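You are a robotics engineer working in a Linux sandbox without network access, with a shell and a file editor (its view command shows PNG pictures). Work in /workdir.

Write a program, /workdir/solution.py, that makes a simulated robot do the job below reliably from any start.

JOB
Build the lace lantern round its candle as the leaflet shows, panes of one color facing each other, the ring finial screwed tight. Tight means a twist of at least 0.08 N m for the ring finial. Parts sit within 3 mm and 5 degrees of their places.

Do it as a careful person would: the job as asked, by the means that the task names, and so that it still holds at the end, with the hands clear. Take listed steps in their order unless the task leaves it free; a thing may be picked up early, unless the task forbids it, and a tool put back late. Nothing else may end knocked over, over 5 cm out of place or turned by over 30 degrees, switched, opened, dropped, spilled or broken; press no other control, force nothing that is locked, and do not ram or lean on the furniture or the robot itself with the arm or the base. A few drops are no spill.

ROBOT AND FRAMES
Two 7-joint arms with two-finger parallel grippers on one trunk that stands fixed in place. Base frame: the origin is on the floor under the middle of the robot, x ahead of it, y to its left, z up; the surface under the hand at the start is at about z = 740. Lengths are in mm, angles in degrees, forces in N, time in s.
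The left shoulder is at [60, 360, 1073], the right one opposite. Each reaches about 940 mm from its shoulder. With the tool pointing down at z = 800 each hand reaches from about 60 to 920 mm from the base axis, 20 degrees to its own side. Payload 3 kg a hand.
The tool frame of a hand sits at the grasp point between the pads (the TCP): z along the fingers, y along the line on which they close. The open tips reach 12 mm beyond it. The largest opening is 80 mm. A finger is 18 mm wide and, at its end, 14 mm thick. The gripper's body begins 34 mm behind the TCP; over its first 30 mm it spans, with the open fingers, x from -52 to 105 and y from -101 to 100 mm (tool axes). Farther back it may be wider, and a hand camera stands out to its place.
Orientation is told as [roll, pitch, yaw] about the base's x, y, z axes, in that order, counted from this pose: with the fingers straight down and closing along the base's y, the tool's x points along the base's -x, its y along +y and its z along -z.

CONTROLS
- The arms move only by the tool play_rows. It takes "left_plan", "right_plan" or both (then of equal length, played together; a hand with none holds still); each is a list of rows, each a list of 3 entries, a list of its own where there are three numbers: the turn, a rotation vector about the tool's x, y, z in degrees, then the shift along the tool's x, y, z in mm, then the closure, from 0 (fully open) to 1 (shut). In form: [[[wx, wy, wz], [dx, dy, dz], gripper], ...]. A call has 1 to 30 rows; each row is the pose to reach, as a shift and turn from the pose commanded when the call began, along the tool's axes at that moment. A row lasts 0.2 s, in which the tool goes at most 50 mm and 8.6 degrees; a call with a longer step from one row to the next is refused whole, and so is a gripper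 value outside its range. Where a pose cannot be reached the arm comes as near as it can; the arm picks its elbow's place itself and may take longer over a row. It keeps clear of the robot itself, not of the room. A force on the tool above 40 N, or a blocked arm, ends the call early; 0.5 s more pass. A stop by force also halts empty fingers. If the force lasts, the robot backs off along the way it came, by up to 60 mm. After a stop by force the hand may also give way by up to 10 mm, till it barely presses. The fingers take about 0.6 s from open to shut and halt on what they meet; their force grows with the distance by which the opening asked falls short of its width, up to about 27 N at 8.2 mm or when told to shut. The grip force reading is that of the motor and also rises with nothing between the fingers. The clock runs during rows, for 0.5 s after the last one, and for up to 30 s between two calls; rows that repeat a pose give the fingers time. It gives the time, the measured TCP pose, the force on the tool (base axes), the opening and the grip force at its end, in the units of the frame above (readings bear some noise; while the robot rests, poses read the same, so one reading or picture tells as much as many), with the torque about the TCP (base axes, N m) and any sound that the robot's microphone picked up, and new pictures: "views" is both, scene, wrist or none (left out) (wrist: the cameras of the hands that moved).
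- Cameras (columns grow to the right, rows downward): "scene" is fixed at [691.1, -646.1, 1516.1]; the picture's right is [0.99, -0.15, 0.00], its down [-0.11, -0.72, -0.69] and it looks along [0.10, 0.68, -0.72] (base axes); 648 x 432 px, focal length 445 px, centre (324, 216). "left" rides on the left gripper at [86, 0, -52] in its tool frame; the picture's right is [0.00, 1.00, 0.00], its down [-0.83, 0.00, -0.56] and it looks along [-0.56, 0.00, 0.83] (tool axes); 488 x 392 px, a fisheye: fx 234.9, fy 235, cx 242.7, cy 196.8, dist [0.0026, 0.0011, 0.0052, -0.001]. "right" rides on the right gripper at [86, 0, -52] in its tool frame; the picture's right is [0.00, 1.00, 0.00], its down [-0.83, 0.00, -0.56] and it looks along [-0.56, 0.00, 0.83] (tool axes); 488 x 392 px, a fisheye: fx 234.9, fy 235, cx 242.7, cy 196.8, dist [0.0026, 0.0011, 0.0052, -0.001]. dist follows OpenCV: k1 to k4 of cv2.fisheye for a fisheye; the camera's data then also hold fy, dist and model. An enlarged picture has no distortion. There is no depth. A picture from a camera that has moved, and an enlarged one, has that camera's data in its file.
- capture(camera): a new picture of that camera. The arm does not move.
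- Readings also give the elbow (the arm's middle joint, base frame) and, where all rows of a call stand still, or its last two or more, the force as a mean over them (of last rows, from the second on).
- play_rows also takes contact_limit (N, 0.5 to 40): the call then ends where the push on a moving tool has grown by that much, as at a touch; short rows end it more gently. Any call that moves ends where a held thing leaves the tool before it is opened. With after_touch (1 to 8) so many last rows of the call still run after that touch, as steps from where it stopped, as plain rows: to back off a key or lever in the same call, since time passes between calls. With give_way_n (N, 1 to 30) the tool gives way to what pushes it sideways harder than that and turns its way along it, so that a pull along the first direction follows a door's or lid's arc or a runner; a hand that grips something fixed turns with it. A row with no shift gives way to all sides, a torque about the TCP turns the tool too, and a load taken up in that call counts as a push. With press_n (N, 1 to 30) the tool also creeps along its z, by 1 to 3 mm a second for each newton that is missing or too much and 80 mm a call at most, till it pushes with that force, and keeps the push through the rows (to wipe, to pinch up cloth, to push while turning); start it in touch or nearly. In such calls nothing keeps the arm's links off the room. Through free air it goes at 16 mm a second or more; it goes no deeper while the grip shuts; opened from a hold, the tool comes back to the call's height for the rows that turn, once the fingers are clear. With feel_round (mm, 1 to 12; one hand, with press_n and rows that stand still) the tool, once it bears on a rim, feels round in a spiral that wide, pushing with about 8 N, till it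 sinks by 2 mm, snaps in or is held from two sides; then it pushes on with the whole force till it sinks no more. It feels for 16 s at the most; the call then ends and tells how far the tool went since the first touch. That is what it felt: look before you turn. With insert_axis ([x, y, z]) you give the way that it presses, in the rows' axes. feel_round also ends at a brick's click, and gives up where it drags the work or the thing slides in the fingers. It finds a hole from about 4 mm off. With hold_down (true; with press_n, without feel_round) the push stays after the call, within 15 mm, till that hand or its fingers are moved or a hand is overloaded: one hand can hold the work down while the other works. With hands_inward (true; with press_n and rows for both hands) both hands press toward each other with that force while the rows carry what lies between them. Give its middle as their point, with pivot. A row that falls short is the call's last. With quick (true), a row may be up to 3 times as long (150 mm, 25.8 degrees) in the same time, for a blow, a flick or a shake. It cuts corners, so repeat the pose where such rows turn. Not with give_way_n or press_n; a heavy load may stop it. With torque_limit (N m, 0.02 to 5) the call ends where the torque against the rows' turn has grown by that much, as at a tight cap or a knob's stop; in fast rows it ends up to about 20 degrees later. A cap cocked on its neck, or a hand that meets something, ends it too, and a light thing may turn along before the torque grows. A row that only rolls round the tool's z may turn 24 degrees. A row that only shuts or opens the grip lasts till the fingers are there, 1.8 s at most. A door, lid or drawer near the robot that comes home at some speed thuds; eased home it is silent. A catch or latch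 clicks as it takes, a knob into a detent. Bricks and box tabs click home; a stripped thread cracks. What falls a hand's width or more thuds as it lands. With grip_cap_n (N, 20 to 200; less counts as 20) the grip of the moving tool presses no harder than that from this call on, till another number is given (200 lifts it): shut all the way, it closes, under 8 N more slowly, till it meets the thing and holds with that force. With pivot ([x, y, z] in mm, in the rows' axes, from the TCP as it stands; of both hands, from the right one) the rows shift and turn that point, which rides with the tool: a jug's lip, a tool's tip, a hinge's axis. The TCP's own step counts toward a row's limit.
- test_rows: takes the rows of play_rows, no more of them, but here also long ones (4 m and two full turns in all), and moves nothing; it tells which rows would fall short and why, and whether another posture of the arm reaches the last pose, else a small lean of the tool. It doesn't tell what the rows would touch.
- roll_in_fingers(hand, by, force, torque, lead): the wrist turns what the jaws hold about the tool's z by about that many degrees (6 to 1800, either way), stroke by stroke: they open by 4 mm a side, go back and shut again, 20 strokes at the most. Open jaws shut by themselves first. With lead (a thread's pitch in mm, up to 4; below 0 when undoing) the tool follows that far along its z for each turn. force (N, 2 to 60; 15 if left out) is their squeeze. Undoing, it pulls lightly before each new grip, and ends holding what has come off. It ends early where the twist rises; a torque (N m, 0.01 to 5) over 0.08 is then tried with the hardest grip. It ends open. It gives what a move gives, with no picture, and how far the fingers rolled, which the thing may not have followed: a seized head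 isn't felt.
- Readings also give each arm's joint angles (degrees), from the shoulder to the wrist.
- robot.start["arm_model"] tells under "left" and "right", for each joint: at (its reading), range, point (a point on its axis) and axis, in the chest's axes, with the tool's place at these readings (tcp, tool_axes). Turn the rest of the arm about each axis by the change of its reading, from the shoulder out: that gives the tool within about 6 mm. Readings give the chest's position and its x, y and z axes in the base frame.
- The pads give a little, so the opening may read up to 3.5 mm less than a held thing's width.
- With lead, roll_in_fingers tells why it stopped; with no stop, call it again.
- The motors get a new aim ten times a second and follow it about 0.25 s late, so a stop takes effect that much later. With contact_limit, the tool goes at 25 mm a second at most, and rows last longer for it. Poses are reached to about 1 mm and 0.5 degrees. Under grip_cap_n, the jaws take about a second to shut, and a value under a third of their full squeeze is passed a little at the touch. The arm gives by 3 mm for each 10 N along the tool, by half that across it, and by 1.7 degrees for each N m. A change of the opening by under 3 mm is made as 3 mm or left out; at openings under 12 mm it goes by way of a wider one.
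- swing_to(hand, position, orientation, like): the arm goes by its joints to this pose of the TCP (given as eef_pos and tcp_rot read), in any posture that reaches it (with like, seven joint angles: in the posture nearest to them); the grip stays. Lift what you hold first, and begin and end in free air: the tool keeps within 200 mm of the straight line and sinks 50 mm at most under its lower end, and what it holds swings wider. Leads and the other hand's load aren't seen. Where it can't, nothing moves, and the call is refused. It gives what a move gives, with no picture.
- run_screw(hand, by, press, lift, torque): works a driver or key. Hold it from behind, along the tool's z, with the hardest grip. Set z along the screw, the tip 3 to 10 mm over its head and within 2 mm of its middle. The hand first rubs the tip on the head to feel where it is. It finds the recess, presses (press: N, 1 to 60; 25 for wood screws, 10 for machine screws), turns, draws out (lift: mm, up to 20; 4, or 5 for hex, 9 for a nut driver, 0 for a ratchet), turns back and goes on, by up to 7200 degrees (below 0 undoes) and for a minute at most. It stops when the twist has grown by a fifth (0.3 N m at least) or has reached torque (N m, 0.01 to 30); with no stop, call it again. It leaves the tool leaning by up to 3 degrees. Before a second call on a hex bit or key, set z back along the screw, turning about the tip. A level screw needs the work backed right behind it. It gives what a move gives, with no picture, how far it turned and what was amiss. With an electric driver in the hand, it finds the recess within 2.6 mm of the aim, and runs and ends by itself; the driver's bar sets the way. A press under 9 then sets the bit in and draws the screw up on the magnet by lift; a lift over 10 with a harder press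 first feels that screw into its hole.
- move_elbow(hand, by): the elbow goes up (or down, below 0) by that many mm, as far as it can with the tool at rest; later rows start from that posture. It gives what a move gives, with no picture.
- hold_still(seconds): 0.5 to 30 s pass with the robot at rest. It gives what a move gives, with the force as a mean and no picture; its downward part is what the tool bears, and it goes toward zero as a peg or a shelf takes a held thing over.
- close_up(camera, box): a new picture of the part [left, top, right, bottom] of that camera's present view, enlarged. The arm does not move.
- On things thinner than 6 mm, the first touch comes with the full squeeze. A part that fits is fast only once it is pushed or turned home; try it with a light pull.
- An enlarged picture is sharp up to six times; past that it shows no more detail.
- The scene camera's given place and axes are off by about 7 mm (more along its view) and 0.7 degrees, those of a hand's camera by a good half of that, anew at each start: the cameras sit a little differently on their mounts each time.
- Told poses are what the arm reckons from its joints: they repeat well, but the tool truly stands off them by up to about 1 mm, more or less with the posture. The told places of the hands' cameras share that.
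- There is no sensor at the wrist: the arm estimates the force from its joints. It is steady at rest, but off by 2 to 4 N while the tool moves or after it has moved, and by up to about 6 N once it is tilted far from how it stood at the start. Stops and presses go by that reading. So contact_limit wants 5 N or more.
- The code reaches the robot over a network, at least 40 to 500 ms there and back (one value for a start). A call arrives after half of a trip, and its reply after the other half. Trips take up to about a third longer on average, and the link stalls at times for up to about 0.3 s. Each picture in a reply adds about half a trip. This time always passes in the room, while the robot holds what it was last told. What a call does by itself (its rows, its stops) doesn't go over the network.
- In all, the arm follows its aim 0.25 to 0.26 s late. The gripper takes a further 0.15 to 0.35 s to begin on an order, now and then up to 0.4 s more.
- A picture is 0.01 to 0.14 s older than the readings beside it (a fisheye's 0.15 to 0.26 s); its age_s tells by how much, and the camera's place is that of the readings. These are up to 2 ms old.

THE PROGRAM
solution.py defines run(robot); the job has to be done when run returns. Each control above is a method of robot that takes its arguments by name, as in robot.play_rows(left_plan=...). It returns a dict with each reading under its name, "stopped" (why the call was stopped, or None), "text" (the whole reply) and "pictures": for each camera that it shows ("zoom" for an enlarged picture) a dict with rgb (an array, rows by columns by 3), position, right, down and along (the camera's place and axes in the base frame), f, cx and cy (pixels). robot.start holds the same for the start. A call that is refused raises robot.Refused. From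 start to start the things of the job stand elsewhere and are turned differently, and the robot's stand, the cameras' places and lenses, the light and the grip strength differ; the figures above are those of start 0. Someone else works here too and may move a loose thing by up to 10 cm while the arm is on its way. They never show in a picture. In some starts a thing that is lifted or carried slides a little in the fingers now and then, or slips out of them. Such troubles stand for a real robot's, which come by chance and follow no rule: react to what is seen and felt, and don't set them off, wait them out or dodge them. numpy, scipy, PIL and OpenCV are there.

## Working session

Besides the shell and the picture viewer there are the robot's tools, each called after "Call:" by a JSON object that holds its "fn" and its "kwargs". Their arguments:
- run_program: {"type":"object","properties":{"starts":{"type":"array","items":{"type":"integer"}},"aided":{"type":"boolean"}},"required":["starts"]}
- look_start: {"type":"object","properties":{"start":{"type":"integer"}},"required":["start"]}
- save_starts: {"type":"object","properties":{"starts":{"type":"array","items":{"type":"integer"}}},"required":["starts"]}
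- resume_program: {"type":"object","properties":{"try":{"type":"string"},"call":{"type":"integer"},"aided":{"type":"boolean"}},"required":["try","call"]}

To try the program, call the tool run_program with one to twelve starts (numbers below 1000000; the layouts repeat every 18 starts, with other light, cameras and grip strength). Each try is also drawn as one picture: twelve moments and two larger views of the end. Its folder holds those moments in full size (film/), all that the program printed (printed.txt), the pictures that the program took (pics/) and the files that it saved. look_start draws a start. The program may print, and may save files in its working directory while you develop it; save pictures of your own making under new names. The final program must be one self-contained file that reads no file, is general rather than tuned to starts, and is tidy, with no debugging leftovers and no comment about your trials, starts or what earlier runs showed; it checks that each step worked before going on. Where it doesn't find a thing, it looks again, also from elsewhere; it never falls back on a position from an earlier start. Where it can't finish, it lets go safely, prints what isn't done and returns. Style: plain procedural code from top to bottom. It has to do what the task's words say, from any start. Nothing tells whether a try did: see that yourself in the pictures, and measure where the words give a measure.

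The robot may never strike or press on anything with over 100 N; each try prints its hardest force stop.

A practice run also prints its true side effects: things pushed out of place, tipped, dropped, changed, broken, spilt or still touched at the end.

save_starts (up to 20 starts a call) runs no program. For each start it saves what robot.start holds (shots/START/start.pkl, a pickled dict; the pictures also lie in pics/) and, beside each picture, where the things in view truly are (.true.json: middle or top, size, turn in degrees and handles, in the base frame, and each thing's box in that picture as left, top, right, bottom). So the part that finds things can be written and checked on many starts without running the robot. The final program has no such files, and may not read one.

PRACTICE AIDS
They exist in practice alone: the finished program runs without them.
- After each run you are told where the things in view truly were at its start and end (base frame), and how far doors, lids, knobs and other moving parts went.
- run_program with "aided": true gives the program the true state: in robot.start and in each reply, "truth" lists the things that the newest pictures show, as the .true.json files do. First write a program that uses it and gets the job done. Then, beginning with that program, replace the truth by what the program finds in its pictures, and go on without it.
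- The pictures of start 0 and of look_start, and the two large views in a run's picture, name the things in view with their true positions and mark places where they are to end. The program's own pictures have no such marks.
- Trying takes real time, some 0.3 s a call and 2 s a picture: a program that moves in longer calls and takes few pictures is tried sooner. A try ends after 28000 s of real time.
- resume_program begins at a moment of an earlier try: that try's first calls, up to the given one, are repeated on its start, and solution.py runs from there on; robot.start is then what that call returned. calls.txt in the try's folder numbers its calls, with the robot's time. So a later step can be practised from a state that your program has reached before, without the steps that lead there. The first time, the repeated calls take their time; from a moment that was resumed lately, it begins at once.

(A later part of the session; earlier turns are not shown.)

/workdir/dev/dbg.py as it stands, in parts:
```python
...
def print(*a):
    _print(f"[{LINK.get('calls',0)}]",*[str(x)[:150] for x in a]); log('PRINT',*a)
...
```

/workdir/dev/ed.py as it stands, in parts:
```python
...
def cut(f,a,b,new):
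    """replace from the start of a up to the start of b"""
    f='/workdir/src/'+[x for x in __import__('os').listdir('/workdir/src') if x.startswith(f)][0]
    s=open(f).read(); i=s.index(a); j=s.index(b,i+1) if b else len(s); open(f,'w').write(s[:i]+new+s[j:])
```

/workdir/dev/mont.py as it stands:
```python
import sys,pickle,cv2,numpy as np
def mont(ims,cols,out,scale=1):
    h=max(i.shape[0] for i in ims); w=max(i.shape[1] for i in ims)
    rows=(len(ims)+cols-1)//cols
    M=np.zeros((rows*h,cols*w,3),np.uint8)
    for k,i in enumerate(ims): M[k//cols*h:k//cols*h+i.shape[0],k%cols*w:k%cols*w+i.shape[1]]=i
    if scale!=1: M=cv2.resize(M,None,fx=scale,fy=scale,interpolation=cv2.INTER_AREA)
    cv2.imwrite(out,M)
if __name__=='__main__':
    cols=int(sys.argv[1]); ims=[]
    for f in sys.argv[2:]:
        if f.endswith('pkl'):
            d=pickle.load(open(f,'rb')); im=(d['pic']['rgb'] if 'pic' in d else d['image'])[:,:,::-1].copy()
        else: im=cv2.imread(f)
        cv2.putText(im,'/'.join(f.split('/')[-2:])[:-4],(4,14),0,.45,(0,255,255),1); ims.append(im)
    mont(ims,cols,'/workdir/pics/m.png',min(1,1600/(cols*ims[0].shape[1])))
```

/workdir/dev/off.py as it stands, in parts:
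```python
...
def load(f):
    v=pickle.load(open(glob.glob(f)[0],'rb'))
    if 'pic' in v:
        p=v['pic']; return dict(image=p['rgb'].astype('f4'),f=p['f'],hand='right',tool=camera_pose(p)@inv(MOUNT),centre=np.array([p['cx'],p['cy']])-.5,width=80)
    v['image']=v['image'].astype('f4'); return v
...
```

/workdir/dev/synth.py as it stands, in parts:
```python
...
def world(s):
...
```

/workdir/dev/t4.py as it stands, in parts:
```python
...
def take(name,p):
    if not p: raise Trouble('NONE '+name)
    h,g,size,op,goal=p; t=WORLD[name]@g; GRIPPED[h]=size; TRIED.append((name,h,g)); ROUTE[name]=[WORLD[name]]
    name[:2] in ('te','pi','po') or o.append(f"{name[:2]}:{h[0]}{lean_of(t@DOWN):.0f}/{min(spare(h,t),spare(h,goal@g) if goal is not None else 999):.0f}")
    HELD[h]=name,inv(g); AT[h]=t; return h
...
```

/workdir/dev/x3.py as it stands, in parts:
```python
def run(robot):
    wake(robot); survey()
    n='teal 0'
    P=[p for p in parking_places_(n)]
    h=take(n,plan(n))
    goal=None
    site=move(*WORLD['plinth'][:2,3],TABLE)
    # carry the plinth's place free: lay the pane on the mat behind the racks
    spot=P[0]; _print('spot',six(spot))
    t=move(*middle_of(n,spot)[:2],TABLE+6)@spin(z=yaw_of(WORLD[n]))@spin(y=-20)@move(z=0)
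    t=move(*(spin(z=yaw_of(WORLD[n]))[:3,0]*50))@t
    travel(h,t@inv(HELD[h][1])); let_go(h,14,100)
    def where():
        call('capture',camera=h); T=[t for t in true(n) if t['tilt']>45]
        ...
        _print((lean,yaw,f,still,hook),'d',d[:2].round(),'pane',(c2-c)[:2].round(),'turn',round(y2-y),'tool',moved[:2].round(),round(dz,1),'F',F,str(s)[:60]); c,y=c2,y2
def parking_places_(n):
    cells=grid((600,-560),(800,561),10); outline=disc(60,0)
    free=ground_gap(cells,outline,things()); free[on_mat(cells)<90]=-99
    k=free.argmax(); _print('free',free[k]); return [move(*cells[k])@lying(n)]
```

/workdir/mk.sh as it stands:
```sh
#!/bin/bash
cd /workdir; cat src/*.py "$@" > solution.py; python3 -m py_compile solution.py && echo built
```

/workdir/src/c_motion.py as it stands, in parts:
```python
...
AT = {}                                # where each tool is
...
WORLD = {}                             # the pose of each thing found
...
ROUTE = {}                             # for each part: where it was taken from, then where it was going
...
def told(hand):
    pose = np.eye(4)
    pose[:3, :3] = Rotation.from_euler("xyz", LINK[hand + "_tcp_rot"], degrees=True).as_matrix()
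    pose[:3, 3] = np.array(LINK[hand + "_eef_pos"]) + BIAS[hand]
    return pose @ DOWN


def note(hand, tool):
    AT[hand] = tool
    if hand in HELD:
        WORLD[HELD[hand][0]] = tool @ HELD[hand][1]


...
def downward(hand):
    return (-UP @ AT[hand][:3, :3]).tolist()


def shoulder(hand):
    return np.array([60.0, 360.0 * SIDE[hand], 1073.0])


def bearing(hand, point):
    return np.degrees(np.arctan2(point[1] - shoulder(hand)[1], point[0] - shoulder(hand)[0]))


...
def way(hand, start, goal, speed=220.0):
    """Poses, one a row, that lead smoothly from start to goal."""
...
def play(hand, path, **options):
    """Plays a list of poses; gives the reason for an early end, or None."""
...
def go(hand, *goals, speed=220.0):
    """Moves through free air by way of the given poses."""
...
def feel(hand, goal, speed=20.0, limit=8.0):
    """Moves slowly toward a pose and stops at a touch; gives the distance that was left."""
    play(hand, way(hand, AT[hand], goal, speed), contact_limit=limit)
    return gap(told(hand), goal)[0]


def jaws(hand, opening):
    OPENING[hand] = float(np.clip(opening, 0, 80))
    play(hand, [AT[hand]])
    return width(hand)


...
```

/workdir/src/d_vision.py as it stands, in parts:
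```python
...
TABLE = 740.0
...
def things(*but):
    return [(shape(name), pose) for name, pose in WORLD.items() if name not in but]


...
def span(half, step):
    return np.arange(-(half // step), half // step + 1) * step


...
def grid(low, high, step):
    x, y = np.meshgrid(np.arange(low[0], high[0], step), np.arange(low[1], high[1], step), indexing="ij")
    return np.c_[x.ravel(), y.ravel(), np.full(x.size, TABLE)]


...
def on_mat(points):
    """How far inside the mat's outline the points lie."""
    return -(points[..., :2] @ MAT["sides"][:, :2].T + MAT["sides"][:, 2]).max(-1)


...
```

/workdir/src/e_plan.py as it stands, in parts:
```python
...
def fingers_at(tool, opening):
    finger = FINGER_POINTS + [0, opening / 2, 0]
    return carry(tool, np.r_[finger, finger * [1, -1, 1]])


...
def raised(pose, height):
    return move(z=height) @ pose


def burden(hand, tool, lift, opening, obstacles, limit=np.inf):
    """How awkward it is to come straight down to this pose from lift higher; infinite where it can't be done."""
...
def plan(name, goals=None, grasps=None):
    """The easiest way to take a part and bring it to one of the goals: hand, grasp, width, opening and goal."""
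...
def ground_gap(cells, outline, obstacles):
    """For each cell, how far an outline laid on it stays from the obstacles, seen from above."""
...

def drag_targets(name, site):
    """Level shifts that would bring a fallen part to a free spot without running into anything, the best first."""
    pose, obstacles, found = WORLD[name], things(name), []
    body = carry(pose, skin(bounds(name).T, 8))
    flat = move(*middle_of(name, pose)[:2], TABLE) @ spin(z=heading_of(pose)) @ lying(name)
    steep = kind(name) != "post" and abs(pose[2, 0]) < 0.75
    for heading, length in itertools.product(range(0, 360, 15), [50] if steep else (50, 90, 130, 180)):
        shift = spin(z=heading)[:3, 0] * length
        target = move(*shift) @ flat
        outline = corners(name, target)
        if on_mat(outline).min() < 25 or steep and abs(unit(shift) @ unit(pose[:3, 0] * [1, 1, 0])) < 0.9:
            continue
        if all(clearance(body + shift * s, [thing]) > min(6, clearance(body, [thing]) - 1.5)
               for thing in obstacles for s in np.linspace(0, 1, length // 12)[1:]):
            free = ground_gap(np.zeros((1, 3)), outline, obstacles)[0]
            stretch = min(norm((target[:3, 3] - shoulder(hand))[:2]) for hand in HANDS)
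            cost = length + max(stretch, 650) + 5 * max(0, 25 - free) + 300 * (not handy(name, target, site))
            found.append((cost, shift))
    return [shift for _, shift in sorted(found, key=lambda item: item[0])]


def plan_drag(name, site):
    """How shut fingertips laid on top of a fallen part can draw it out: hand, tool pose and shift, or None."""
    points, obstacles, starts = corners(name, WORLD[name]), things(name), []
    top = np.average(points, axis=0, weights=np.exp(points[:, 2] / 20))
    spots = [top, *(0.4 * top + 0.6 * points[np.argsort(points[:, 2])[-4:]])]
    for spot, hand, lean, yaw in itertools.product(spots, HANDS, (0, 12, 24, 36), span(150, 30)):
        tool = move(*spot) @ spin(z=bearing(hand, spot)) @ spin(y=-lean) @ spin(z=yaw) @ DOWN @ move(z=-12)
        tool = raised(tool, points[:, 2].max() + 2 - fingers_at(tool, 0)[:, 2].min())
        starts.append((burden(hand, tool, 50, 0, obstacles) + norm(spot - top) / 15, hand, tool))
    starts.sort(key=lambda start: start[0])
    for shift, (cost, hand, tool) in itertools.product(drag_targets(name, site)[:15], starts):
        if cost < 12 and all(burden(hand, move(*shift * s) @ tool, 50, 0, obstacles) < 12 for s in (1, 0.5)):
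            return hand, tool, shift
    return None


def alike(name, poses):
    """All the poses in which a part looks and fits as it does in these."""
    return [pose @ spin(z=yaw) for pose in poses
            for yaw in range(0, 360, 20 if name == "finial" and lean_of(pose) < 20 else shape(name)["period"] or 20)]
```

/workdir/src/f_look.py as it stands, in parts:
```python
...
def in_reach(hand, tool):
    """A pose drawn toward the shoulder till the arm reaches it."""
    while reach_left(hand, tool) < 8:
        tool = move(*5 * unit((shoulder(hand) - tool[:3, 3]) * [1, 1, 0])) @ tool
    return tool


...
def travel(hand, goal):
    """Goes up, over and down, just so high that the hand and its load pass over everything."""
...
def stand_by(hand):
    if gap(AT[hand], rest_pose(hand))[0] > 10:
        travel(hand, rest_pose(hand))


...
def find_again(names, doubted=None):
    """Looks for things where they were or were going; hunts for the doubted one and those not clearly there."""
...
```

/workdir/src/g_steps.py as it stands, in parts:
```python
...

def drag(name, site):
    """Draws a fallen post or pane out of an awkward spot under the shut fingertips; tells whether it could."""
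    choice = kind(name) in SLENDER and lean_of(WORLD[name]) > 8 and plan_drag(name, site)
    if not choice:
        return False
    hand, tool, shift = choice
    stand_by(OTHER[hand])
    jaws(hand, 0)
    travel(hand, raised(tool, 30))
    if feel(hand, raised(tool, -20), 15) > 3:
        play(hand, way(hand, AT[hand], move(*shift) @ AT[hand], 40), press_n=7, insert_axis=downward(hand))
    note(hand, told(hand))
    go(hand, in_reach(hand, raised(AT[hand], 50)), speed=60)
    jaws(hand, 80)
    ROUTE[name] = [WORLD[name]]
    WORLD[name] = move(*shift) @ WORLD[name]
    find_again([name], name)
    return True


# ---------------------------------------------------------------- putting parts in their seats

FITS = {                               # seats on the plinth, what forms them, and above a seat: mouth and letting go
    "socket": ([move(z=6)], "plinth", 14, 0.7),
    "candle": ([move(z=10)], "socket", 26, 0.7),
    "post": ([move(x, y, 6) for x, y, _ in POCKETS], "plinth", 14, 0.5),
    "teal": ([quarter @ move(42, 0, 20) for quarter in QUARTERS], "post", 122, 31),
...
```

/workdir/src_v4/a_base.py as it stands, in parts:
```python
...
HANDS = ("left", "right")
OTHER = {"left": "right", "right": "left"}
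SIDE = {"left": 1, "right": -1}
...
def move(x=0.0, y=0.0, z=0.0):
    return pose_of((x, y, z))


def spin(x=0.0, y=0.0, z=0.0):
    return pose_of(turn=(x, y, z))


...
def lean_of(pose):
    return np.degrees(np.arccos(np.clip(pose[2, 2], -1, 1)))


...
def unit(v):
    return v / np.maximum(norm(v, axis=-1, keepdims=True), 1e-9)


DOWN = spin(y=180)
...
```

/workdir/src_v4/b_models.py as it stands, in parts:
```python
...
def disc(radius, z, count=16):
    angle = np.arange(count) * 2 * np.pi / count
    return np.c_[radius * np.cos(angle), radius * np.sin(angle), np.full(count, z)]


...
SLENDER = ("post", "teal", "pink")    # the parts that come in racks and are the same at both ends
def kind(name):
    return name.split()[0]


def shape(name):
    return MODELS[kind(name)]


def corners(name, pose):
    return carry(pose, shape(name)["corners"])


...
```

```bash
cd /workdir; nproc; cat dev/dbg.py | head -80; ./mk.sh dev/dbg.py dev/x3.py
```

```text
2


# ---- development hooks
import pickle as _pk, time as _tm, sys as _sys
np.set_printoptions(precision=2,suppress=True,linewidth=200)
_N=[0]; _T0=_tm.time(); _LOG=open('log.txt','w')
def log(*a):
    _print(f"[{LINK.get('calls',0)} {LINK.get('t',0):.0f}s]",*a,file=_LOG,flush=True)
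def six(p): return np.r_[p[:3,3],turn_of(p)].round(1)
def state():
    return dict(WORLD=dict(WORLD),HELD=dict(HELD),SEATED=dict(SEATED),EYE=dict(EYE),TINT=dict(TINT),MAT=dict(MAT),OPENING=dict(OPENING),BIAS=dict(BIAS),GRIPPED=dict(GRIPPED),ROUTE={k:list(v) for k,v in ROUTE.items()},leaflet=MODELS.get('leaflet'))
_photo=photo
def photo(hand,points,margin=4.0,tag=None):
    before=AT[hand]
    v=_photo(hand,points,margin); _N[0]+=1; v['n']=_N[0]
    tag=tag or _sys._getframe(1).f_code.co_name
    if tag=='inspect': tag=_sys._getframe(2).f_code.co_name
    d=inv(before)@AT[hand]
    _pk.dump(dict(v,image=v['image'].astype('uint8'),eye=EYE[hand],truth=LINK.get('truth'),cmd=before,state=state(),call=LINK['calls']),open(f'v{_N[0]:03d}_{tag}.pkl','wb'))
    log(' photo',_N[0],tag,hand[0],'f',round(v['f']),'track',six(d))
    return v
_call=call
def call(control,**a):
    r=_call(control,**a); LINK['calls']=LINK.get('calls',0)+1
    if r.get('truth'): LINK['truth']=r['truth']
    if 't' in r: LINK['t']=r['t']
    LINK['text']=r['text']
    heard=[l for l in r['text'].split('\n') if 'heard' in l or 'sound' in l]
    if r.get('stopped') or heard: log('  STOP',control,r.get('stopped'),heard,[LINK[h+'_contact_force'] for h in HANDS])
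    return r
_KEY={'candle':'votive','frame':'crown','post':'grooved','teal':'teal lace','pink':'pink lace','lantern':'plinth','postrack':'post stand','panerack':'pane stand'}
def true(name):
    return [t for t in LINK.get('truth') or [] if _KEY.get(kind(name),kind(name)) in t['name']]
def err(name,pose):
    T=true(name)
    if not T: return ''
    own={'lantern':'plinth','postrack':'poststand','panerack':'panestand'}.get(name,name)
    c=corners(own,pose); c=(c.min(0)+c.max(0))/2
    t=min(T,key=lambda t:norm(c-t['centre'])); return f"err {(c-t['centre']).round(1)} yaw {(yaw_of(pose)-t['yaw']+45)%90-45:.1f} tilt {lean_of(pose):.1f}/{t['tilt']}"
def _wrap(fn,after,before=None):
    f=globals()[fn]
    def g(*a,**k):
        if before: before(*a,**k)
        try: r=f(*a,**k)
        except Trouble as e:
            log('  TROUBLE in',fn,e); raise
        if after: after(r,*a,**k)
        return r
    globals()[fn]=g
_SH=[0]
_wrap('fit',lambda r,*a,**k:_SH.__setitem__(0,round(r[1],2)))
_wrap('refine',lambda r,v,n,p,rad:log('  refine',n,'share',_SH[0],'sure',round(r[1],2),'moved',np.round(gap(p,r[0]),1),err(n,r[0])))
_wrap('calibrate',lambda r,h,tilt=None:log('calibrate',h,r,tilt,np.r_[(inv(MOUNT)@EYE[h])[:3,3],turn_of(inv(MOUNT)@EYE[h])]))
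_H=[None]
_wrap('see_held',lambda r,h,v:log('  held',HELD[h][0],_SH[0],'change',six(HELD[h][1]@inv(_H[0])),err(HELD[h][0],WORLD[HELD[h][0]])),lambda h,v:_H.__setitem__(0,HELD[h][1]))
_wrap('see_lantern',lambda r,v,rad:log('  lantern',_SH[0],WORLD['lantern'][:3,3],round(yaw_of(WORLD['lantern']),1),err('lantern',WORLD['lantern'])))
_wrap('see_seat',lambda r,v,n,s:log('  seat',_SH[0],six(inv(WORLD['lantern']@s)@r),'part off',six(inv(r)@WORLD[n])))
_wrap('feel',lambda r,h,g,*a,**k:log('  feel left',round(r,1),'F',LINK[h+'_contact_force']))
_wrap('jaws',lambda r,h,o:log('  jaws',h,o,'->',r))
_wrap('see_seated',lambda r,h,n,s:log('  seated',_SH[0],six(inv(WORLD['lantern']@s)@WORLD[n]),err(n,WORLD[n])))
def _save(tag):
    _pk.dump(state(),open(f"s{LINK.get('calls',0):04d}_{tag.replace(' ','')}.pkl",'wb')); log('=====',tag,'real',round(_tm.time()-_T0))
_wrap('attempt',None,lambda s,n:s is not keep_handy and _save(([x for x in n if x not in SEATED]+n)[0]))
_wrap('recover',lambda r,*k:_save('recovered'),lambda *k:(log('RECOVER',k),_save('mishap')))
_wrap('feel_round',lambda r,h:log('  FEELROUND',six(r),[l for l in LINK['text'].split('\n') if 'felt' in l or 'sank' in l][:1]))
_wrap('park',None,lambda n,*a:log('== park',n))
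_wrap('take',lambda r,n,c:log('  took',n,r,'lean',round(lean_of(AT[r]@DOWN)),'spare',round(spare(r,AT[r]))))
_wrap('go',None); _wrap('withdraw',lambda r:_save('end'))
def resume(robot,path):
    st=dict(robot.start); st['pictures']={h:robot.capture(camera=h)['pictures'][h] for h in HANDS}
    class Rb: pass
    rb=Rb(); rb.start=st; wake(rb); LINK['robot']=robot
    import glob
    f=glob.glob(f'/workdir/runs/{path}*')[0]; st=_pk.load(open(f,'rb'))
    st=st.get('state',st)
    for k in ('WORLD','HELD','SEATED','EYE','TINT','MAT','OPENING','BIAS'): globals()[k].clear(); globals()[k].update(st[k])
    GRIPPED.update(st.get('GRIPPED',{})); ROUTE.update(st.get('ROUTE',{}))
    if st['leaflet']: MODELS['leaflet']=st['leaflet']
    if SEATED:
        n=list(SEATED)[-1]; WORLD[n]=0; join_lantern(n,SEATED[n])
built
```

Call:
{"fn": "run_program", "kwargs": {"starts": [13,17], "aided": true}}

```text
start 13: the program crashed; ended at 84 s after 36 calls; force stops 0; side effects: ln pane1 is still touched; picture: runs/041_start13/film.png
truly, at the start (base frame, mm): lantern plinth middle [742.0, 91.0, 750.0], turned -103.0 degrees; candle socket middle [886.0, -106.0, 755.0], turned 14.0 degrees; votive candle middle [568.0, 38.0, 764.0], turned -126.0 degrees; grooved post middle [722.0, 376.0, 814.0], turned -77.0 degrees; grooved post middle [672.0, 364.0, 814.0], turned -77.0 degrees; grooved post middle [621.0, 352.0, 814.0], turned -77.0 degrees; grooved post middle [571.0, 339.0, 814.0], turned -77.0 degrees; pink lace pane middle [751.0, -220.0, 799.0], turned -92.0 degrees; teal lace pane middle [699.0, -219.0, 799.0], turned -92.0 degrees; teal lace pane middle [803.0, -222.0, 799.0], turned -92.0 degrees; pink lace pane middle [855.0, -223.0, 799.0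], turned -92.0 degrees; crown frame middle [603.0, 210.0, 749.0], turned -74.0 degrees; lantern roof middle [654.0, -88.0, 770.0], turned -88.0 degrees; ring finial middle [831.0, -34.0, 747.0], turned 100.0 degrees; post stand middle [647.0, 358.0, 751.0], turned 13.0 degrees; purple satin spool middle [499.0, 650.0, 774.0], turned 11.0 degrees
truly, at the end (base frame, mm): lantern plinth middle [742.0, 91.0, 750.0], turned -103.0 degrees; candle socket middle [886.0, -106.0, 755.0], turned 14.0 degrees; votive candle middle [568.0, 38.0, 764.0], turned -126.0 degrees; grooved post middle [722.0, 376.0, 814.0], turned -77.0 degrees; grooved post middle [672.0, 364.0, 814.0], turned -77.0 degrees; grooved post middle [621.0, 352.0, 814.0], turned -77.0 degrees; grooved post middle [571.0, 339.0, 814.0], turned -77.0 degrees; pink lace pane middle [751.0, -220.0, 799.0], turned -92.0 degrees; teal lace pane middle [602.0, 135.0, 877.0], turned -92.0 degrees; teal lace pane middle [803.0, -222.0, 799.0], turned -92.0 degrees; pink lace pane middle [855.0, -223.0, 799.0], turned -92.0 degrees; crown frame middle [603.0, 210.0, 749.0], turned -74.0 degrees; lantern roof middle [654.0, -88.0, 770.0], turned -88.0 degrees; ring finial middle [831.0, -34.0, 747.0], turned 100.0 degrees; post stand middle [647.0, 358.0, 751.0], turned 13.0 degrees; lace lantern leaflet middle [994.0, 134.0, 873.0], turned -75.0 degrees
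free 41.514954080084976
spot [705.5 250.  742.    0.   90.    0. ]
Traceback (most recent call last):
  File "solution.py", line 2119, in run
    travel(h,t@inv(HELD[h][1])); let_go(h,14,100)
    ~~~~~~^^^^^^^^^^^^^^^^^^^^^
  File "solution.py", line 1277, in travel
    return go(hand, *ends, goal)
  File "solution.py", line 2031, in g
    try: r=f(*a,**k)
           ~^^^^^^^^
  File "solution.py", line 355, in go
    raise Trouble("the %s hand was stopped on its way: %s" % (hand, stopped))
<run_path>.Trouble: the right hand was stopped on its way: it fell short

start 17: the program crashed; ended at 80 s after 35 calls; force stops 0; side effects: ln pane1 is still touched; picture: runs/041_start17/film.png
truly, at the start (base frame, mm): lantern plinth middle [755.0, 26.0, 750.0], turned -65.0 degrees; candle socket middle [854.0, -84.0, 755.0], turned 31.0 degrees; votive candle middle [598.0, 45.0, 764.0], turned 2.0 degrees; grooved post middle [776.0, 378.0, 814.0], turned -79.0 degrees; grooved post middle [725.0, 368.0, 814.0], turned -79.0 degrees; grooved post middle [674.0, 358.0, 814.0], turned -79.0 degrees; grooved post middle [623.0, 348.0, 814.0], turned -79.0 degrees; pink lace pane middle [762.0, -273.0, 799.0], turned -78.0 degrees; teal lace pane middle [711.0, -284.0, 799.0], turned -78.0 degrees; teal lace pane middle [813.0, -263.0, 799.0], turned -78.0 degrees; pink lace pane middle [863.0, -252.0, 799.0], turned -78.0 degrees; crown frame middle [639.0, 175.0, 749.0], turned -74.0 degrees; lantern roof middle [692.0, -141.0, 770.0], turned -83.0 degrees; ring finial middle [637.0, -22.0, 747.0], turned 89.0 degrees; green satin spool middle [514.0, 720.0, 774.0], turned 11.0 degrees; red satin spool middle [525.0, 667.0, 774.0], turned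 -169.0 degrees
truly, at the end (base frame, mm): lantern plinth middle [755.0, 26.0, 750.0], turned -65.0 degrees; candle socket middle [854.0, -84.0, 755.0], turned 31.0 degrees; votive candle middle [598.0, 45.0, 764.0], turned 2.0 degrees; grooved post middle [776.0, 378.0, 814.0], turned -79.0 degrees; grooved post middle [725.0, 368.0, 814.0], turned -79.0 degrees; grooved post middle [674.0, 358.0, 814.0], turned -79.0 degrees; grooved post middle [623.0, 348.0, 814.0], turned -79.0 degrees; pink lace pane middle [762.0, -273.0, 799.0], turned -78.0 degrees; teal lace pane middle [738.0, 194.0, 930.0], turned -78.0 degrees; teal lace pane middle [813.0, -263.0, 799.0], turned -78.0 degrees; pink lace pane middle [863.0, -252.0, 799.0], turned -78.0 degrees; crown frame middle [639.0, 175.0, 749.0], turned -74.0 degrees; lantern roof middle [692.0, -141.0, 770.0], turned -83.0 degrees; ring finial middle [637.0, -22.0, 747.0], turned 89.0 degrees; post stand middle [700.0, 363.0, 751.0], turned 11.0 degrees; lace lantern leaflet middle [1024.0, 83.0, 873.0], turned -76.0 degrees
free 40.05477157204746
spot [725.5 250.  742.    0.   90.    0. ]
Traceback (most recent call last):
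  File "solution.py", line 2119, in run
    travel(h,t@inv(HELD[h][1])); let_go(h,14,100)
    ~~~~~~^^^^^^^^^^^^^^^^^^^^^
  File "solution.py", line 1277, in travel
    return go(hand, *ends, goal)
  File "solution.py", line 2031, in g
    try: r=f(*a,**k)
           ~^^^^^^^^
  File "solution.py", line 355, in go
    raise Trouble("the %s hand was stopped on its way: %s" % (hand, stopped))
<run_path>.Trouble: the right hand was stopped on its way: it fell short
```

```bash
cd /workdir; python3 - <<'E'
s=open('dev/x3.py').read()
s=s.replace("P=[p for p in parking_places_(n)]\n    h=take(n,plan(n))","h=take(n,plan(n))\n    P=[p for p in parking_places_(n,h)]")
s=s.replace("def parking_places_(n):","def parking_places_(n,h):")
s=s.replace("free[on_mat(cells)<90]=-99","free[(on_mat(cells)<60)|(norm(cells[:,:2]-shoulder(h)[:2],axis=1)>720)]=-99")
open('dev/x3.py','w').write(s)
E
cat > /tmp/fr.py <<'E'
exec(open('off.py').read()) if False else None
import pickle
L=pickle.load(open('layouts.pkl','rb')); print(type(L), len(L)); 
k=list(L)[0] if isinstance(L,dict) else 0
print(L[k] if not hasattr(L[k],'keys') else L[k].keys())
E
dev/py /tmp/fr.py | cut -c1-600; sed -n 1,60p dev/t4.py
```

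```text
<class 'list'> 18
({'plinth': array([[ 3.74606593e-01,  9.27183855e-01,  0.00000000e+00,
         7.69000000e+02],
       [-9.27183855e-01,  3.74606593e-01,  0.00000000e+00,
        -3.10000000e+01],
       [ 0.00000000e+00,  0.00000000e+00,  1.00000000e+00,
         7.40000000e+02],
       [ 0.00000000e+00,  0.00000000e+00,  0.00000000e+00,
         1.00000000e+00]]), 'frame': array([[ 2.75637356e-01,  9.61261696e-01,  0.00000000e+00,
         6.39000000e+02],
       [-9.61261696e-01,  2.75637356e-01,  0.00000000e+00,
         1.04000000e+02],
       [ 0.00000000e+00,  0.00000000e+00,  1.00000000e+00,
         7.40000000e+02],
       [ 0.00000000e+00,  0.00000000e+00,  0.00000000e+00,
         1.00000000e+00]]), 'roof': array([[ 1.39173101e-01,  9.90268069e-01,  0.00000000e+00,
         6.86000000e+02],
       [-9.90268069e-01,  1.39173101e-01,  0.00000000e+00,
        -2.06000000e+02],
       [ 0.00000000e+00,  0.00000000e+00,  1.00000000e+00,
         7.40000000e+02],
       [ 0.00000000e+00,  0.00000000e+00,  0.00000000e+00,
         1.00000000e+00]]), 'socket': array([[ 8.91006524e-01,  4.53990500e-01,  0.00000000e+00,
         8.78000000e+02],
       [-4.53990500e-01,  8.91006524e-01,  0.00000000e+00,
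        -2.17000000e+02],
       [ 0.00000000e+00,  0.00000000e+00,  1.00000000e+00,
         7.40000000e+02],
       [ 0.00000000e+00,  0.00000000e+00,  0.00000000e+00,
         1.00000000e+00]]), 'candle': array([[-9.39692621e-01, -3.42020143e-01,  0.00000000e+00,
         7.89000000e+02],
       [ 3.42020143e-01, -9.39692621e-01,  0.00000000e+00,
         1.36000000e+02],
       [ 0.00000000e+00,  0.00000000e+00,  1.00000000e+00,
         7.40000000e+02],
       [ 0.00000000e+00,  0.00000000e+00,  0.00000000e+00,
         1.00000000e+00]]), 'poststand': array([[ 9.99847695e-01, -1.74524064e-02,  0.00000000e+00,
         7.18000000e+02],
       [ 1.74524064e-02,  9.99847695e-01,  0.00000000e+00,
         2.52000000e+02],
       [ 0.00000000e+00,  0.00000000e+00,  1.00000000e+00,
         7.40000000e+02],
       [ 0.00000000e+00,  0.00000000e+00,  0.00000000e+00,
         1.00000000e+00]]), 'panestand': array([[ 9.70295726e-01,  2.41921896e-01,  0.00000000e+00,
         7.93000000e+02],
       [-2.41921896e-01,  9.70295726e-01,  0.00000000e+00,
        -3.44000000e+02],
       [ 0.00000000e+00,  0.00000000e+00,  1.00000000e+00,
         7.40000000e+02],
       [ 0.00000000e+00,  0.00000000e+00,  0.00000000e+00,
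         1.00000000e+00]]), 'post 0': array([[ 9.99847695e-01, -1.74524064e-02,  0.00000000e+00,
         6.40011880e+02],
       [ 1.74524064e-02,  9.99847695e-01,  0.00000000e+00,
         2.50638712e+02],
       [ 0.00000000e+00,  0.00000000e+00,  1.00000000e+00,
         7.46000000e+02],
       [ 0.00000000e+00,  0.00000000e+00,  0.00000000e+00,
         1.00000000e+00]]), 'teal 0': array([[ 9.68965970e-01,  2.41921896e-01, -5.07813547e-02,
         7.17316933e+02],
       [-2.41590350e-01,  9.70295726e-01,  1.26612137e-02,
        -3.25130092e+02],
       [ 5.23359562e-02,  0.00000000e+00,  9.98629535e-01,
         7.45000000e+02],
       [ 0.00000000e+00,  0.00000000e+00,  0.00000000e+00,
         1.00000000e+00]]), 'post 1': array([[ 9.99847695e-01, -1.74524064e-02,  0.00000000e+00,
         6.92003960e+02],
       [ 1.74524064e-02,  9.99847695e-01,  0.00000000e+00,
         2.51546237e+02],
       [ 0.00000000e+00,  0.00000000e+00,  1.00000000e+00,
         7.46000000e+02],
       [ 0.00000000e+00,  0.00000000e+00,  0.00000000e+00,
         1.00000000e+00]]), 'pink 0': array([[ 9.68965970e-01,  2.41921896e-01, -5.07813547e-02,
         7.67772311e+02],
       [-2.41590350e-01,  9.70295726e-01,  1.26612137e-02,
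        -3.37710031e+02],
       [ 5.23359562e-02,  0.00000000e+00,  9.98629535e-01,
         7.45000000e+02],
       [ 0.00000000e+00,  0.00000000e+00,  0.00000000e+00,
         1.00000000e+00]]), 'post 2': array([[ 9.99847695e-01, -1.74524064e-02,  0.00000000e+00,
         7.43996040e+02],
       [ 1.74524064e-02,  9.99847695e-01,  0.00000000e+00,
         2.52453763e+02],
       [ 0.00000000e+00,  0.00000000e+00,  1.00000000e+00,
         7.46000000e+02],
       [ 0.00000000e+00,  0.00000000e+00,  0.00000000e+00,
         1.00000000e+00]]), 'teal 1': array([[ 9.68965970e-01,  2.41921896e-01, -5.07813547e-02,
         8.18227689e+02],
       [-2.41590350e-01,  9.70295726e-01,  1.26612137e-02,
        -3.50289969e+02],
       [ 5.23359562e-02,  0.00000000e+00,  9.98629535e-01,
         7.45000000e+02],
       [ 0.00000000e+00,  0.00000000e+00,  0.00000000e+00,
         1.00000000e+00]]), 'post 3': array([[ 9.99847695e-01, -1.74524064e-02,  0.00000000e+00,
         7.95988120e+02],
       [ 1.74524064e-02,  9.99847695e-01,  0.00000000e+00,
         2.53361288e+02],
       [ 0.00000000e+00,  0.00000000e+00,  1.00000000e+00,
         7.46000000e+02],
       [ 0.00000000e+00,  0.00000000e+00,  0.00000000e+00,
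         1.00000000e+00]]), 'pink 1': array([[ 9.68965970e-01,  2.41921896e-01, -5.07813547e-02,
         8.68683067e+02],
       [-2.41590350e-01,  9.70295726e-01,  1.26612137e-02,
        -3.62869908e+02],
       [ 5.23359562e-02,  0.00000000e+00,  9.98629535e-01,
         7.45000000e+02],
       [ 0.00000000e+00,  0.00000000e+00,  0.00000000e+00,
         1.00000000e+00]]), 'finial': array([[-3.90731128e-01, -2.22690279e-01, -8.93161925e-01,
         6.26202981e+02],
       [-9.20504853e-01,  9.45264153e-02,  3.79124744e-01,
        -4.61511820e+01],
       [ 0.00000000e+00,  9.70295726e-01, -2.41921896e-01,
         7.52201321e+02],
       [ 0.00000000e+00,  0.00000000e+00,  0.00000000e+00,
         1.00000000e+00]]), 'leaflet': array([[1., 0., 0., 0.],
       [0., 1., 0., 0.],
       [0., 0., 1., 0.],
       [0., 0., 0., 1.]])}, {'sides': array([[ 1.00000000e+00, -0.00000000e+00, -1.19600000e+03],
       [-9.82006447e-01, -1.88847394e-01,  5.58686129e+02],
       [-8.94427191e-01, -4.47213595e-01,  3.75659420e+02],
       [ 4.47213595e-01, -8.94427191e-01, -8.85482919e+02],
       [ 1.96116135e-01, -9.80580676e-01, -6.21295916e+02],
       [ 1.91510359e-01, -9.81490592e-01, -6.17716664e+02],
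       [-1.00000000e+00,  0.00000000e+00,  5.08000000e+02],
       [ 1.88645669e-02,  9.99822048e-01, -4.41657241e+02],
       [ 0.00000000e+00,  1.00000000e+00, -4.24000000e+02],
       [-9.83869910e-01, -1.78885438e-01,  5.57049255e+02],
       [-9.82338566e-01, -1.87112108e-01,  5.58529642e+02],
       [-9.80580676e-01, -1.96116135e-01,  5.54616430e+02],
       [-9.76187060e-01, -2.16930458e-01,  5.42326145e+02],
       [-0.00000000e+00, -1.00000000e+00, -4.96000000e+02],
       [ 1.64398987e-01, -9.86393924e-01, -6.01042698e+02],
       [-1.91510359e-01,  9.81490592e-01, -2.37664356e+02],
       [ 8.94427191e-01,  4.47213595e-01, -1.21820983e+03],
       [ 9.79457043e-01,  2.01652921e-01, -1.21533335e+03],
       [ 9.92277877e-01,  1.24034735e-01, -1.21206743e+03],
       [ 9.80580676e-01,  1.96116135e-01, -1.21513557e+03],
       [-2.16930458e-01,  9.76187060e-01, -2.21702928e+02],
       [-1.96116135e-01,  9.80580676e-01, -2.34554898e+02]])}, {'edges': array([], shape=(0, 7), dtype=float64), 'faces': [array([[-9.377000e-01, -0.000000e+00,  3.473000e-01,  6.169692e+02],
       [-9.265000e-01, -1.544000e-01,  3.431000e-01,  6.305699e+02],
       [-9.244000e-01, -1.681000e-01,  3.424000e-01,  6.290336e+02],
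       [-9.236000e-01, -1.732000e-01,  3.421000e-01,  6.277357e+02],
       [-9.180000e-01, -2.040000e-01,  3.400000e-01,  6.174585e+02],
       [-8.950000e-01, -2.983000e-01,  3.315000e-01,  5.781304e+02],
       [-6.840000e-01, -6.840000e-01,  2.533000e-01,  3.269194e+02],
       [-2.162000e-01,  9.731000e-01,  8.010000e-02, -1.342250e+01],
       [-1.956000e-01,  9.780000e-01,  7.240000e-02, -2.857220e+01],
       [-1.785000e-01,  9.817000e-01,  6.610000e-02, -4.213780e+01],
       [-0.000000e+00, -1.000000e+00, -0.000000e+00, -2.560000e+02],
       [ 0.000000e+00,  0.000000e+00, -1.000000e+00,  7.400000e+02],
       [-0.000000e+00, -0.000000e+00,  1.000000e+00, -1.010000e+03],
       [ 0.000000e+00,  1.000000e+00,  0.000000e+00, -1.880000e+02],
       [ 1.956000e-01, -9.780000e-01,  7.240000e-02, -5.535648e+02],
       [ 9.377000e-01,  0.000000e+00,  3.473000e-01, -1.472335e+03]])], 'solids': [array([[ 932.,  160.,  740.],
       [ 932.,  136.,  740.],
       [ 956.,   -8.,  740.],
       [ 980., -140.,  740.],
       [ 992., -204.,  740.],
       [1000., -240.,  740.],
       [1004., -252.,  740.],
       [1008., -256.,  740.],
       [1076., -256.,  740.],
       [1096., -252.,  740.],
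       [1096.,  188.,  740.],
       [1072.,  188.,  740.],
       [1028.,  180.,  740.],
       [ 968.,  168.,  740.],
       [1032.,  160., 1010.],
       [1032.,  136., 1010.],
       [1056.,   -8., 1010.],
       [1080., -140., 1010.],
       [1092., -204., 1010.],
       [1100., -240., 1010.],
       [1104., -252., 1010.],
       [1108., -256., 1010.],
       [1176., -256., 1010.],
       [1196., -252., 1010.],
       [1196.,  188., 1010.],
       [1172.,  188., 1010.],
       [1128.,  180., 1010.],
       [1068.,  168., 1010.],
       [1132.,  160.,  740.],
       [1132.,  136.,  740.],
       [1156.,   -8.,  740.],
       [1180., -140.,  740.],
       [1192., -204.,  740.],
       [1200., -240.,  740.],
       [1204., -252.,  740.],
       [1208., -256.,  740.],
       [1276., -256.,  740.],
       [1296., -252.,  740.],
       [1296.,  188.,  740.],
       [1272.,  188.,  740.],
       [1228.,  180.,  740.],
       [1168.,  168.,  740.]])], 'corners': array([[ 932.,  160.,  740.],
       [ 932.,  136.,  740.],
       [ 956.,   -8.,  740.],
       [ 980., -140.,  740.],
       [ 992., -204.,  740.],
       [1000., -240.,  740.],
       [1004., -252.,  740.],
       [1008., -256.,  740.],
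       [1076., -256.,  740.],
       [1096., -252.,  740.],
       [1096.,  188.,  740.],
       [1072.,  188.,  740.],
       [1028.,  180.,  740.],
       [ 968.,  168.,  740.],
       [1032.,  160., 1010.],
       [1032.,  136., 1010.],
       [1056.,   -8., 1010.],
       [1080., -140., 1010.],
       [1092., -204., 1010.],
       [1100., -240., 1010.],
       [1104., -252., 1010.],
       [1108., -256., 1010.],
       [1176., -256., 1010.],
       [1196., -252., 1010.],
       [1196.,  188., 1010.],
       [1172.,  188., 1010.],
       [1128.,  180., 1010.],
       [1068.,  168., 1010.],
       [1132.,  160.,  740.],
       [1132.,  136.,  740.],
       [1156.,   -8.,  740.],
       [1180., -140.,  740.],
       [1192., -204.,  740.],
       [1200., -240.,  740.],
       [1204., -252.,  740.],
       [1208., -256.,  740.],
       [1276., -256.,  740.],
       [1296., -252.,  740.],
       [1296.,  188.,  740.],
       [1272.,  188.,  740.],
       [1228.,  180.,  740.],
       [1168.,  168.,  740.]])})
exec(open('/workdir/dev/off.py').read()); exec(open('/workdir/dev/synth.py').read())
o=[]
def take(name,p):
    if not p: raise Trouble('NONE '+name)
    h,g,size,op,goal=p; t=WORLD[name]@g; GRIPPED[h]=size; TRIED.append((name,h,g)); ROUTE[name]=[WORLD[name]]
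    name[:2] in ('te','pi','po') or o.append(f"{name[:2]}:{h[0]}{lean_of(t@DOWN):.0f}/{min(spare(h,t),spare(h,goal@g) if goal is not None else 999):.0f}")
    HELD[h]=name,inv(g); AT[h]=t; return h
def stand_by(h): pass
def nop(*a,**k): return True
travel=see_held=photo=go=feel=survey=see_seated=screw_tight=nop
def insert(h,n,seat): WORLD[n]=WORLD['lantern']@seat
def set_down(h,goal): WORLD[HELD.pop(h)[0]]=goal
def let_go(h,*a): HELD.pop(h)
_park=park
def park(name,*a):
    o.append('PARK'); r=_park(name,*a); o.append(str(WORLD[name][:2,3].round()) if r else 'no'); return r
def hand_over(g):
    n=HELD[g][0]; m=meeting(g); HELD.pop(g); HELD[OTHER[g]]=n,inv(m[1]); GRIPPED[OTHER[g]]=m[2]; return OTHER[g]
def dry():
    for st,n in STEPS:
        try: LEEWAY['least']=5.; st(next_part(n,0))
        except Trouble as e: o.append('TIGHT'); LEEWAY['least']=1.; st(next_part(n,0))
for s in map(int,sys.argv[1:]):
    world(s); t=time.time(); SEATED.clear(); o.clear(); TRIED.clear(); HELD.clear()
    try:
        dry()
        o.append('OK')
    except Trouble as e: o.append(str(e))
    site=WORLD.get('lantern',np.eye(4))
    print(s,site[:2,3],round(yaw_of(site)),' '.join(o),round(time.time()-t,1))
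```

```bash
cd /workdir; ./mk.sh dev/dbg.py dev/x3.py; cat > /tmp/fr.py <<'E'
exec(open('/workdir/dev/off.py').read()); exec(open('/workdir/dev/synth.py').read())
for s in range(18):
    world(s)
    cells=grid((560,-560),(800,561),10); free=ground_gap(cells,disc(60,0),things())
    free[(on_mat(cells)<50)|(norm(cells[:,:2]-shoulder('right')[:2],axis=1)>740)]=-99
    k=free.argmax(); print(s,round(free[k]),cells[k][:2],end=' | ')
E
dev/py /tmp/fr.py
```

```text
built
0 -1 [ 660. -100.] | 1 39 [ 630. -130.] | 2 2 [670. -80.] | 3 2 [620. -80.] | 4 8 [680. -70.] | 5 15 [ 710. -360.] | 6 15 [ 710. -430.] | 7 7 [ 640. -100.] | 8 4 [ 720. -200.] | 9 10 [ 650. -140.] | 10 5 [ 710. -430.] | 11 14 [ 780. -210.] | 12 -5 [630. 110.] | 13 7 [ 670. -330.] | 14 1 [570. 160.] | 15 8 [ 670. -400.] | 16 1 [ 760. -120.] | 17 -23 [650.  80.] | 
```

Call:
{"fn": "run_program", "kwargs": {"starts": [1], "aided": true}}

```text
start 1: the program ran to its end; ended at 223 s after 106 calls; force stops 6, the hardest at 40 N; side effects: none; picture: runs/042_start1/film.png
truly, at the start (base frame, mm): lantern plinth middle [782.0, -78.0, 750.0], turned -79.0 degrees; candle socket middle [847.0, -219.0, 755.0], turned -72.0 degrees; votive candle middle [900.0, 195.0, 764.0], turned 59.0 degrees; grooved post middle [705.0, 131.0, 814.0], turned -111.0 degrees; grooved post middle [656.0, 149.0, 814.0], turned -111.0 degrees; grooved post middle [608.0, 168.0, 814.0], turned -111.0 degrees; grooved post middle [559.0, 187.0, 814.0], turned -111.0 degrees; pink lace pane middle [743.0, -420.0, 799.0], turned -77.0 degrees; teal lace pane middle [692.0, -431.0, 799.0], turned -77.0 degrees; teal lace pane middle [794.0, -408.0, 799.0], turned -77.0 degrees; pink lace pane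 middle [844.0, -396.0, 799.0], turned -77.0 degrees; crown frame middle [639.0, 34.0, 749.0], turned -74.0 degrees; lantern roof middle [692.0, -282.0, 770.0], turned -83.0 degrees; ring finial middle [812.0, 114.0, 747.0], turned -16.0 degrees; post stand middle [632.0, 159.0, 751.0], turned -21.0 degrees; pane stand middle [771.0, -413.0, 750.0], turned 13.0 degrees
truly, at the end (base frame, mm): lantern plinth middle [782.0, -78.0, 750.0], turned -79.0 degrees; candle socket middle [847.0, -219.0, 755.0], turned -72.0 degrees; votive candle middle [900.0, 195.0, 764.0], turned 59.0 degrees; grooved post middle [705.0, 131.0, 814.0], turned -111.0 degrees; grooved post middle [656.0, 149.0, 814.0], turned -111.0 degrees; grooved post middle [608.0, 168.0, 814.0], turned -111.0 degrees; grooved post middle [559.0, 187.0, 814.0], turned -111.0 degrees; pink lace pane middle [743.0, -420.0, 799.0], turned -77.0 degrees; teal lace pane middle [619.0, -133.0, 742.0], turned -69.0 degrees; teal lace pane middle [794.0, -408.0, 799.0], turned -77.0 degrees; pink lace pane middle [844.0, -396.0, 799.0], turned -77.0 degrees; crown frame middle [639.0, 34.0, 749.0], turned -74.0 degrees; lantern roof middle [692.0, -282.0, 770.0], turned -83.0 degrees; ring finial middle [812.0, 114.0, 747.0], turned -16.0 degrees; purple satin spool middle [535.0, 473.0, 774.0], turned 11.0 degrees; red satin spool middle [525.0, 526.0, 774.0], turned -169.0 degrees
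free 30.553734112868028
spot [ 585.5 -120.   742.     0.    90.     0. ]
lies [ 630. -123.  742.] -77.0
(0, 0, 7, 0, 0) d [-37. -15.] pane [-23. -10.] turn 0 tool [-37. -15.] 0.0 F [2.3, 1.8, 5.8] None
(0, 0, 4, 3, 0) d [37. 16.] pane [5. 3.] turn 1 tool [14.  6.] 0.0 F [0.2, -0.2, -0.6] stopped in row 8 (right hand): the force on the tool passed 
(0, 0, 0, 0, 0) d [37. 14.] pane [4. 2.] turn 0 tool [5. 3.] -0.4 F [0.0, 0.1, 0.8] stopped in row 4 (right hand): the force on the tool passed 
(15, 0, 4, 3, 0) d [-37. -15.] pane [-23.  -9.] turn -1 tool [-37. -15.] 0.2 F [2.4, 1.2, 3.4] None
(15, 90, 4, 3, 0) d [37. 14.] pane [1. 1.] turn 0 tool [3. 1.] 0.0 F [1.0, -0.2, 1.9] stopped in row 6 (right hand): the force on the tool passed 
(28, 0, 4, 3, 0) d [38. 14.] pane [21.  8.] turn 0 tool [37. 14.] -0.2 F [-1.5, 0.2, 4.9] None
(15, 0, 0, 0, 0) d [38. 13.] pane [17.  7.] turn -1 tool [31. 10.] -0.2 F [-0.5, -0.6, 2.6] stopped in row 8 (right hand): the force on the tool passed 
(15, 90, 0, 0, 0) d [-37. -15.] pane [-20.  -9.] turn 0 tool [-36. -16.] -0.2 F [1.9, 1.3, 4.5] None
(0, 0, 12, 3, 0) d [37. 14.] pane [3. 1.] turn 0 tool [4. 2.] -0.1 F [-0.8, 0.1, 1.1] stopped in row 6 (right hand): the force on the tool passed 
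(0, 90, 4, 3, 0) d [37. 15.] pane [6. 2.] turn 0 tool [12.  5.] 0.0 F [-1.1, 0.3, 1.1] stopped in row 7 (right hand): the force on the tool passed 
(0, 0, 4, 3, 1) d [-37. -15.] pane [-47. -25.] turn 11 tool [-55. -23.] 0.8 F [0.5, 0.4, 0.4] None
(15, 0, 4, 3, 1) d [36. 18.] pane [45. 19.] turn -2 tool [43. 23.] 1.0 F [-30.2, -11.3, 9.4] it fell short
```

```bash
cd /workdir; cat dev/ed.py; cat dev/x2.py; cat dev/resume.txt; cat > /tmp/e1.py <<'E'
exec(open('/workdir/dev/ed.py').read())
cut('e','def plan_drag','def alike','''def fingertips_on(hand, spot):
    """The poses in which a hand's shut fingertips stand just over a spot."""
    tools = [move(*spot) @ spin(z=bearing(hand, spot)) @ spin(y=-lean) @ spin(z=yaw) @ DOWN @ move(z=-12)
             for lean, yaw in itertools.product((0, 12, 24, 36), span(150, 30))]
    return [raised(tool, spot[2] + 2 - fingers_at(tool, 0)[:, 2].min()) for tool in tools]


def plan_drag(name, site):
    """How shut fingertips can draw a fallen part out, from behind if it lies low, else laid on its top.

    Gives hand, tool pose, stroke and whether the tips are on top; or None.
    """
    points, obstacles, shifts = corners(name, WORLD[name]), things(name), drag_targets(name, site)[:15]
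    height, middle, strokes = points[:, 2].max(), np.r_[points.mean(0)[:2], TABLE], []
    for shift in shifts if height < TABLE + 30 else []:
        cells = middle - np.arange(20, 130, 2)[:, None] * unit(shift)
        behind = cells[ground_gap(cells, disc(22, 0), [(shape(name), WORLD[name])]) > 0][0]
        strokes.append((behind, shift + 9 * unit(shift), False))
    top = np.average(points, axis=0, weights=np.exp(points[:, 2] / 20))
    for shift, spot in itertools.product(shifts, [top, *(0.4 * top + 0.6 * points[np.argsort(points[:, 2])[-4:]])]):
        strokes.append((np.r_[spot[:2], height], shift, True))
    for (spot, stroke, on_top), hand in itertools.product(strokes, sorted(HANDS, key=lambda h: -SIDE[h] * middle[1])):
        for tool in fingertips_on(hand, spot):
            if all(burden(hand, move(*stroke * s) @ tool, 50, 0, obstacles, 12) < 12 for s in (0, 1, 0.5, 0.25, 0.75)):
                return hand, tool, stroke, on_top
    return None


''')
cut('g','def drag','# ---------------------------------------------------------------- putting','''def drag(name, site):
    """Draws a fallen post or pane out of an awkward spot with the shut fingertips; tells whether it could."""
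    choice = kind(name) in SLENDER and lean_of(WORLD[name]) > 8 and plan_drag(name, site)
    if not choice:
        return False
    hand, tool, stroke, on_top = choice
    stand_by(OTHER[hand])
    jaws(hand, 0)
    travel(hand, raised(tool, 30))
    touched = feel(hand, raised(tool, -20), 15) > 3
    if touched and on_top:
        path = [AT[hand]] * 3 + way(hand, AT[hand], move(*stroke) @ AT[hand], 25)
        play(hand, path, press_n=4, insert_axis=downward(hand))
    elif touched:
        go(hand, raised(told(hand), 1.5), speed=20)
        feel(hand, move(*stroke) @ AT[hand], 25)
    note(hand, told(hand))
    go(hand, in_reach(hand, raised(AT[hand], 50)), speed=60)
    jaws(hand, 80)
    ROUTE[name] = [WORLD[name]]
    WORLD[name] = move(*stroke - 9 * unit(stroke)) @ WORLD[name]
    find_again([name], name)
    return True


''')
E
cp -r src src_v5; python3 /tmp/e1.py; ./mk.sh dev/dbg.py; ls runs/038_start85 | head -30; ls runs/038_start85/*.pkl | grep '/s0' | tail -5
```

```text
def sub(f,a,b,n=1):
    f='/workdir/src/'+[x for x in __import__('os').listdir('/workdir/src') if x.startswith(f)][0]
    s=open(f).read(); assert a in s,(f,a); open(f,'w').write(s.replace(a,b) if n==0 else s.replace(a,b,n))
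def cut(f,a,b,new):
    """replace from the start of a up to the start of b"""
    f='/workdir/src/'+[x for x in __import__('os').listdir('/workdir/src') if x.startswith(f)][0]
    s=open(f).read(); i=s.index(a); j=s.index(b,i+1) if b else len(s); open(f,'w').write(s[:i]+new+s[j:])
# go on from a state of an earlier try, chosen by the robot's clock
def run(robot):
    import glob,re
    t=robot.start['t']; best=None
    for spec in open('/workdir/dev/resume.txt').read().split('\n'):
        if not spec.strip(): continue
        d,c,n=spec.split(); c=int(c)
        tc=[float(l.split()[1]) for l in open(f'/workdir/runs/{d}/calls.txt') if l.split()[0]==str(c)][0]
        if best is None or abs(tc-t)<best[0]: best=abs(tc-t),d,c,n.replace('_',' ')
    _,d,c,n=best; _print('resuming',best)
    f=sorted(glob.glob(f'/workdir/runs/{d}/s{c:04d}_*'))[-1]
    resume(robot,f[len('/workdir/runs/'):])
    for h in HANDS: note(h,AT[h])
    try:
        if n!='-': recover(None,n)
        left={}
        for s,names in STEPS:
            key=tuple(names); left.setdefault(key,len([x for x in names if x not in SEATED]))
            if s is keep_handy:
                if not any(p in SEATED for p in POSTS) and left[key]: attempt(s,names)
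            elif left[key]:
                left[key]-=1; attempt(s,names)
                if names==['frame']: break
        print('done')
    except Trouble as e: print('Stopped',e); free_hands()
    withdraw()
038_start85 459 teal_1
038_start78 347 pink_0
038_start80 384 teal_1
038_start89 307 teal_1
038_start75 373 pink_0
038_start77 471 pink_0
built
calls.txt
film
film.png
log.txt
pics
printed.txt
s0027_plinth.pkl
s0061_socket.pkl
s0072_mishap.pkl
s0093_recovered.pkl
s0163_candle.pkl
s0183_post0.pkl
s0215_post1.pkl
s0226_mishap.pkl
s0265_recovered.pkl
s0285_post1.pkl
s0305_post1.pkl
s0324_handed.pkl
s0336_teal0.pkl
s0355_pink0.pkl
s0366_mishap.pkl
s0402_recovered.pkl
s0423_teal1.pkl
s0426_mishap.pkl
s0459_recovered.pkl
s0480_mishap.pkl
s0480_teal1.pkl
s0504_mishap.pkl
s0504_recovered.pkl
s0514_mishap.pkl
runs/038_start85/s0564_recovered.pkl
runs/038_start85/s0574_mishap.pkl
runs/038_start85/s0574_recovered.pkl
runs/038_start85/s0584_recovered.pkl
runs/038_start85/s0586_end.pkl
```

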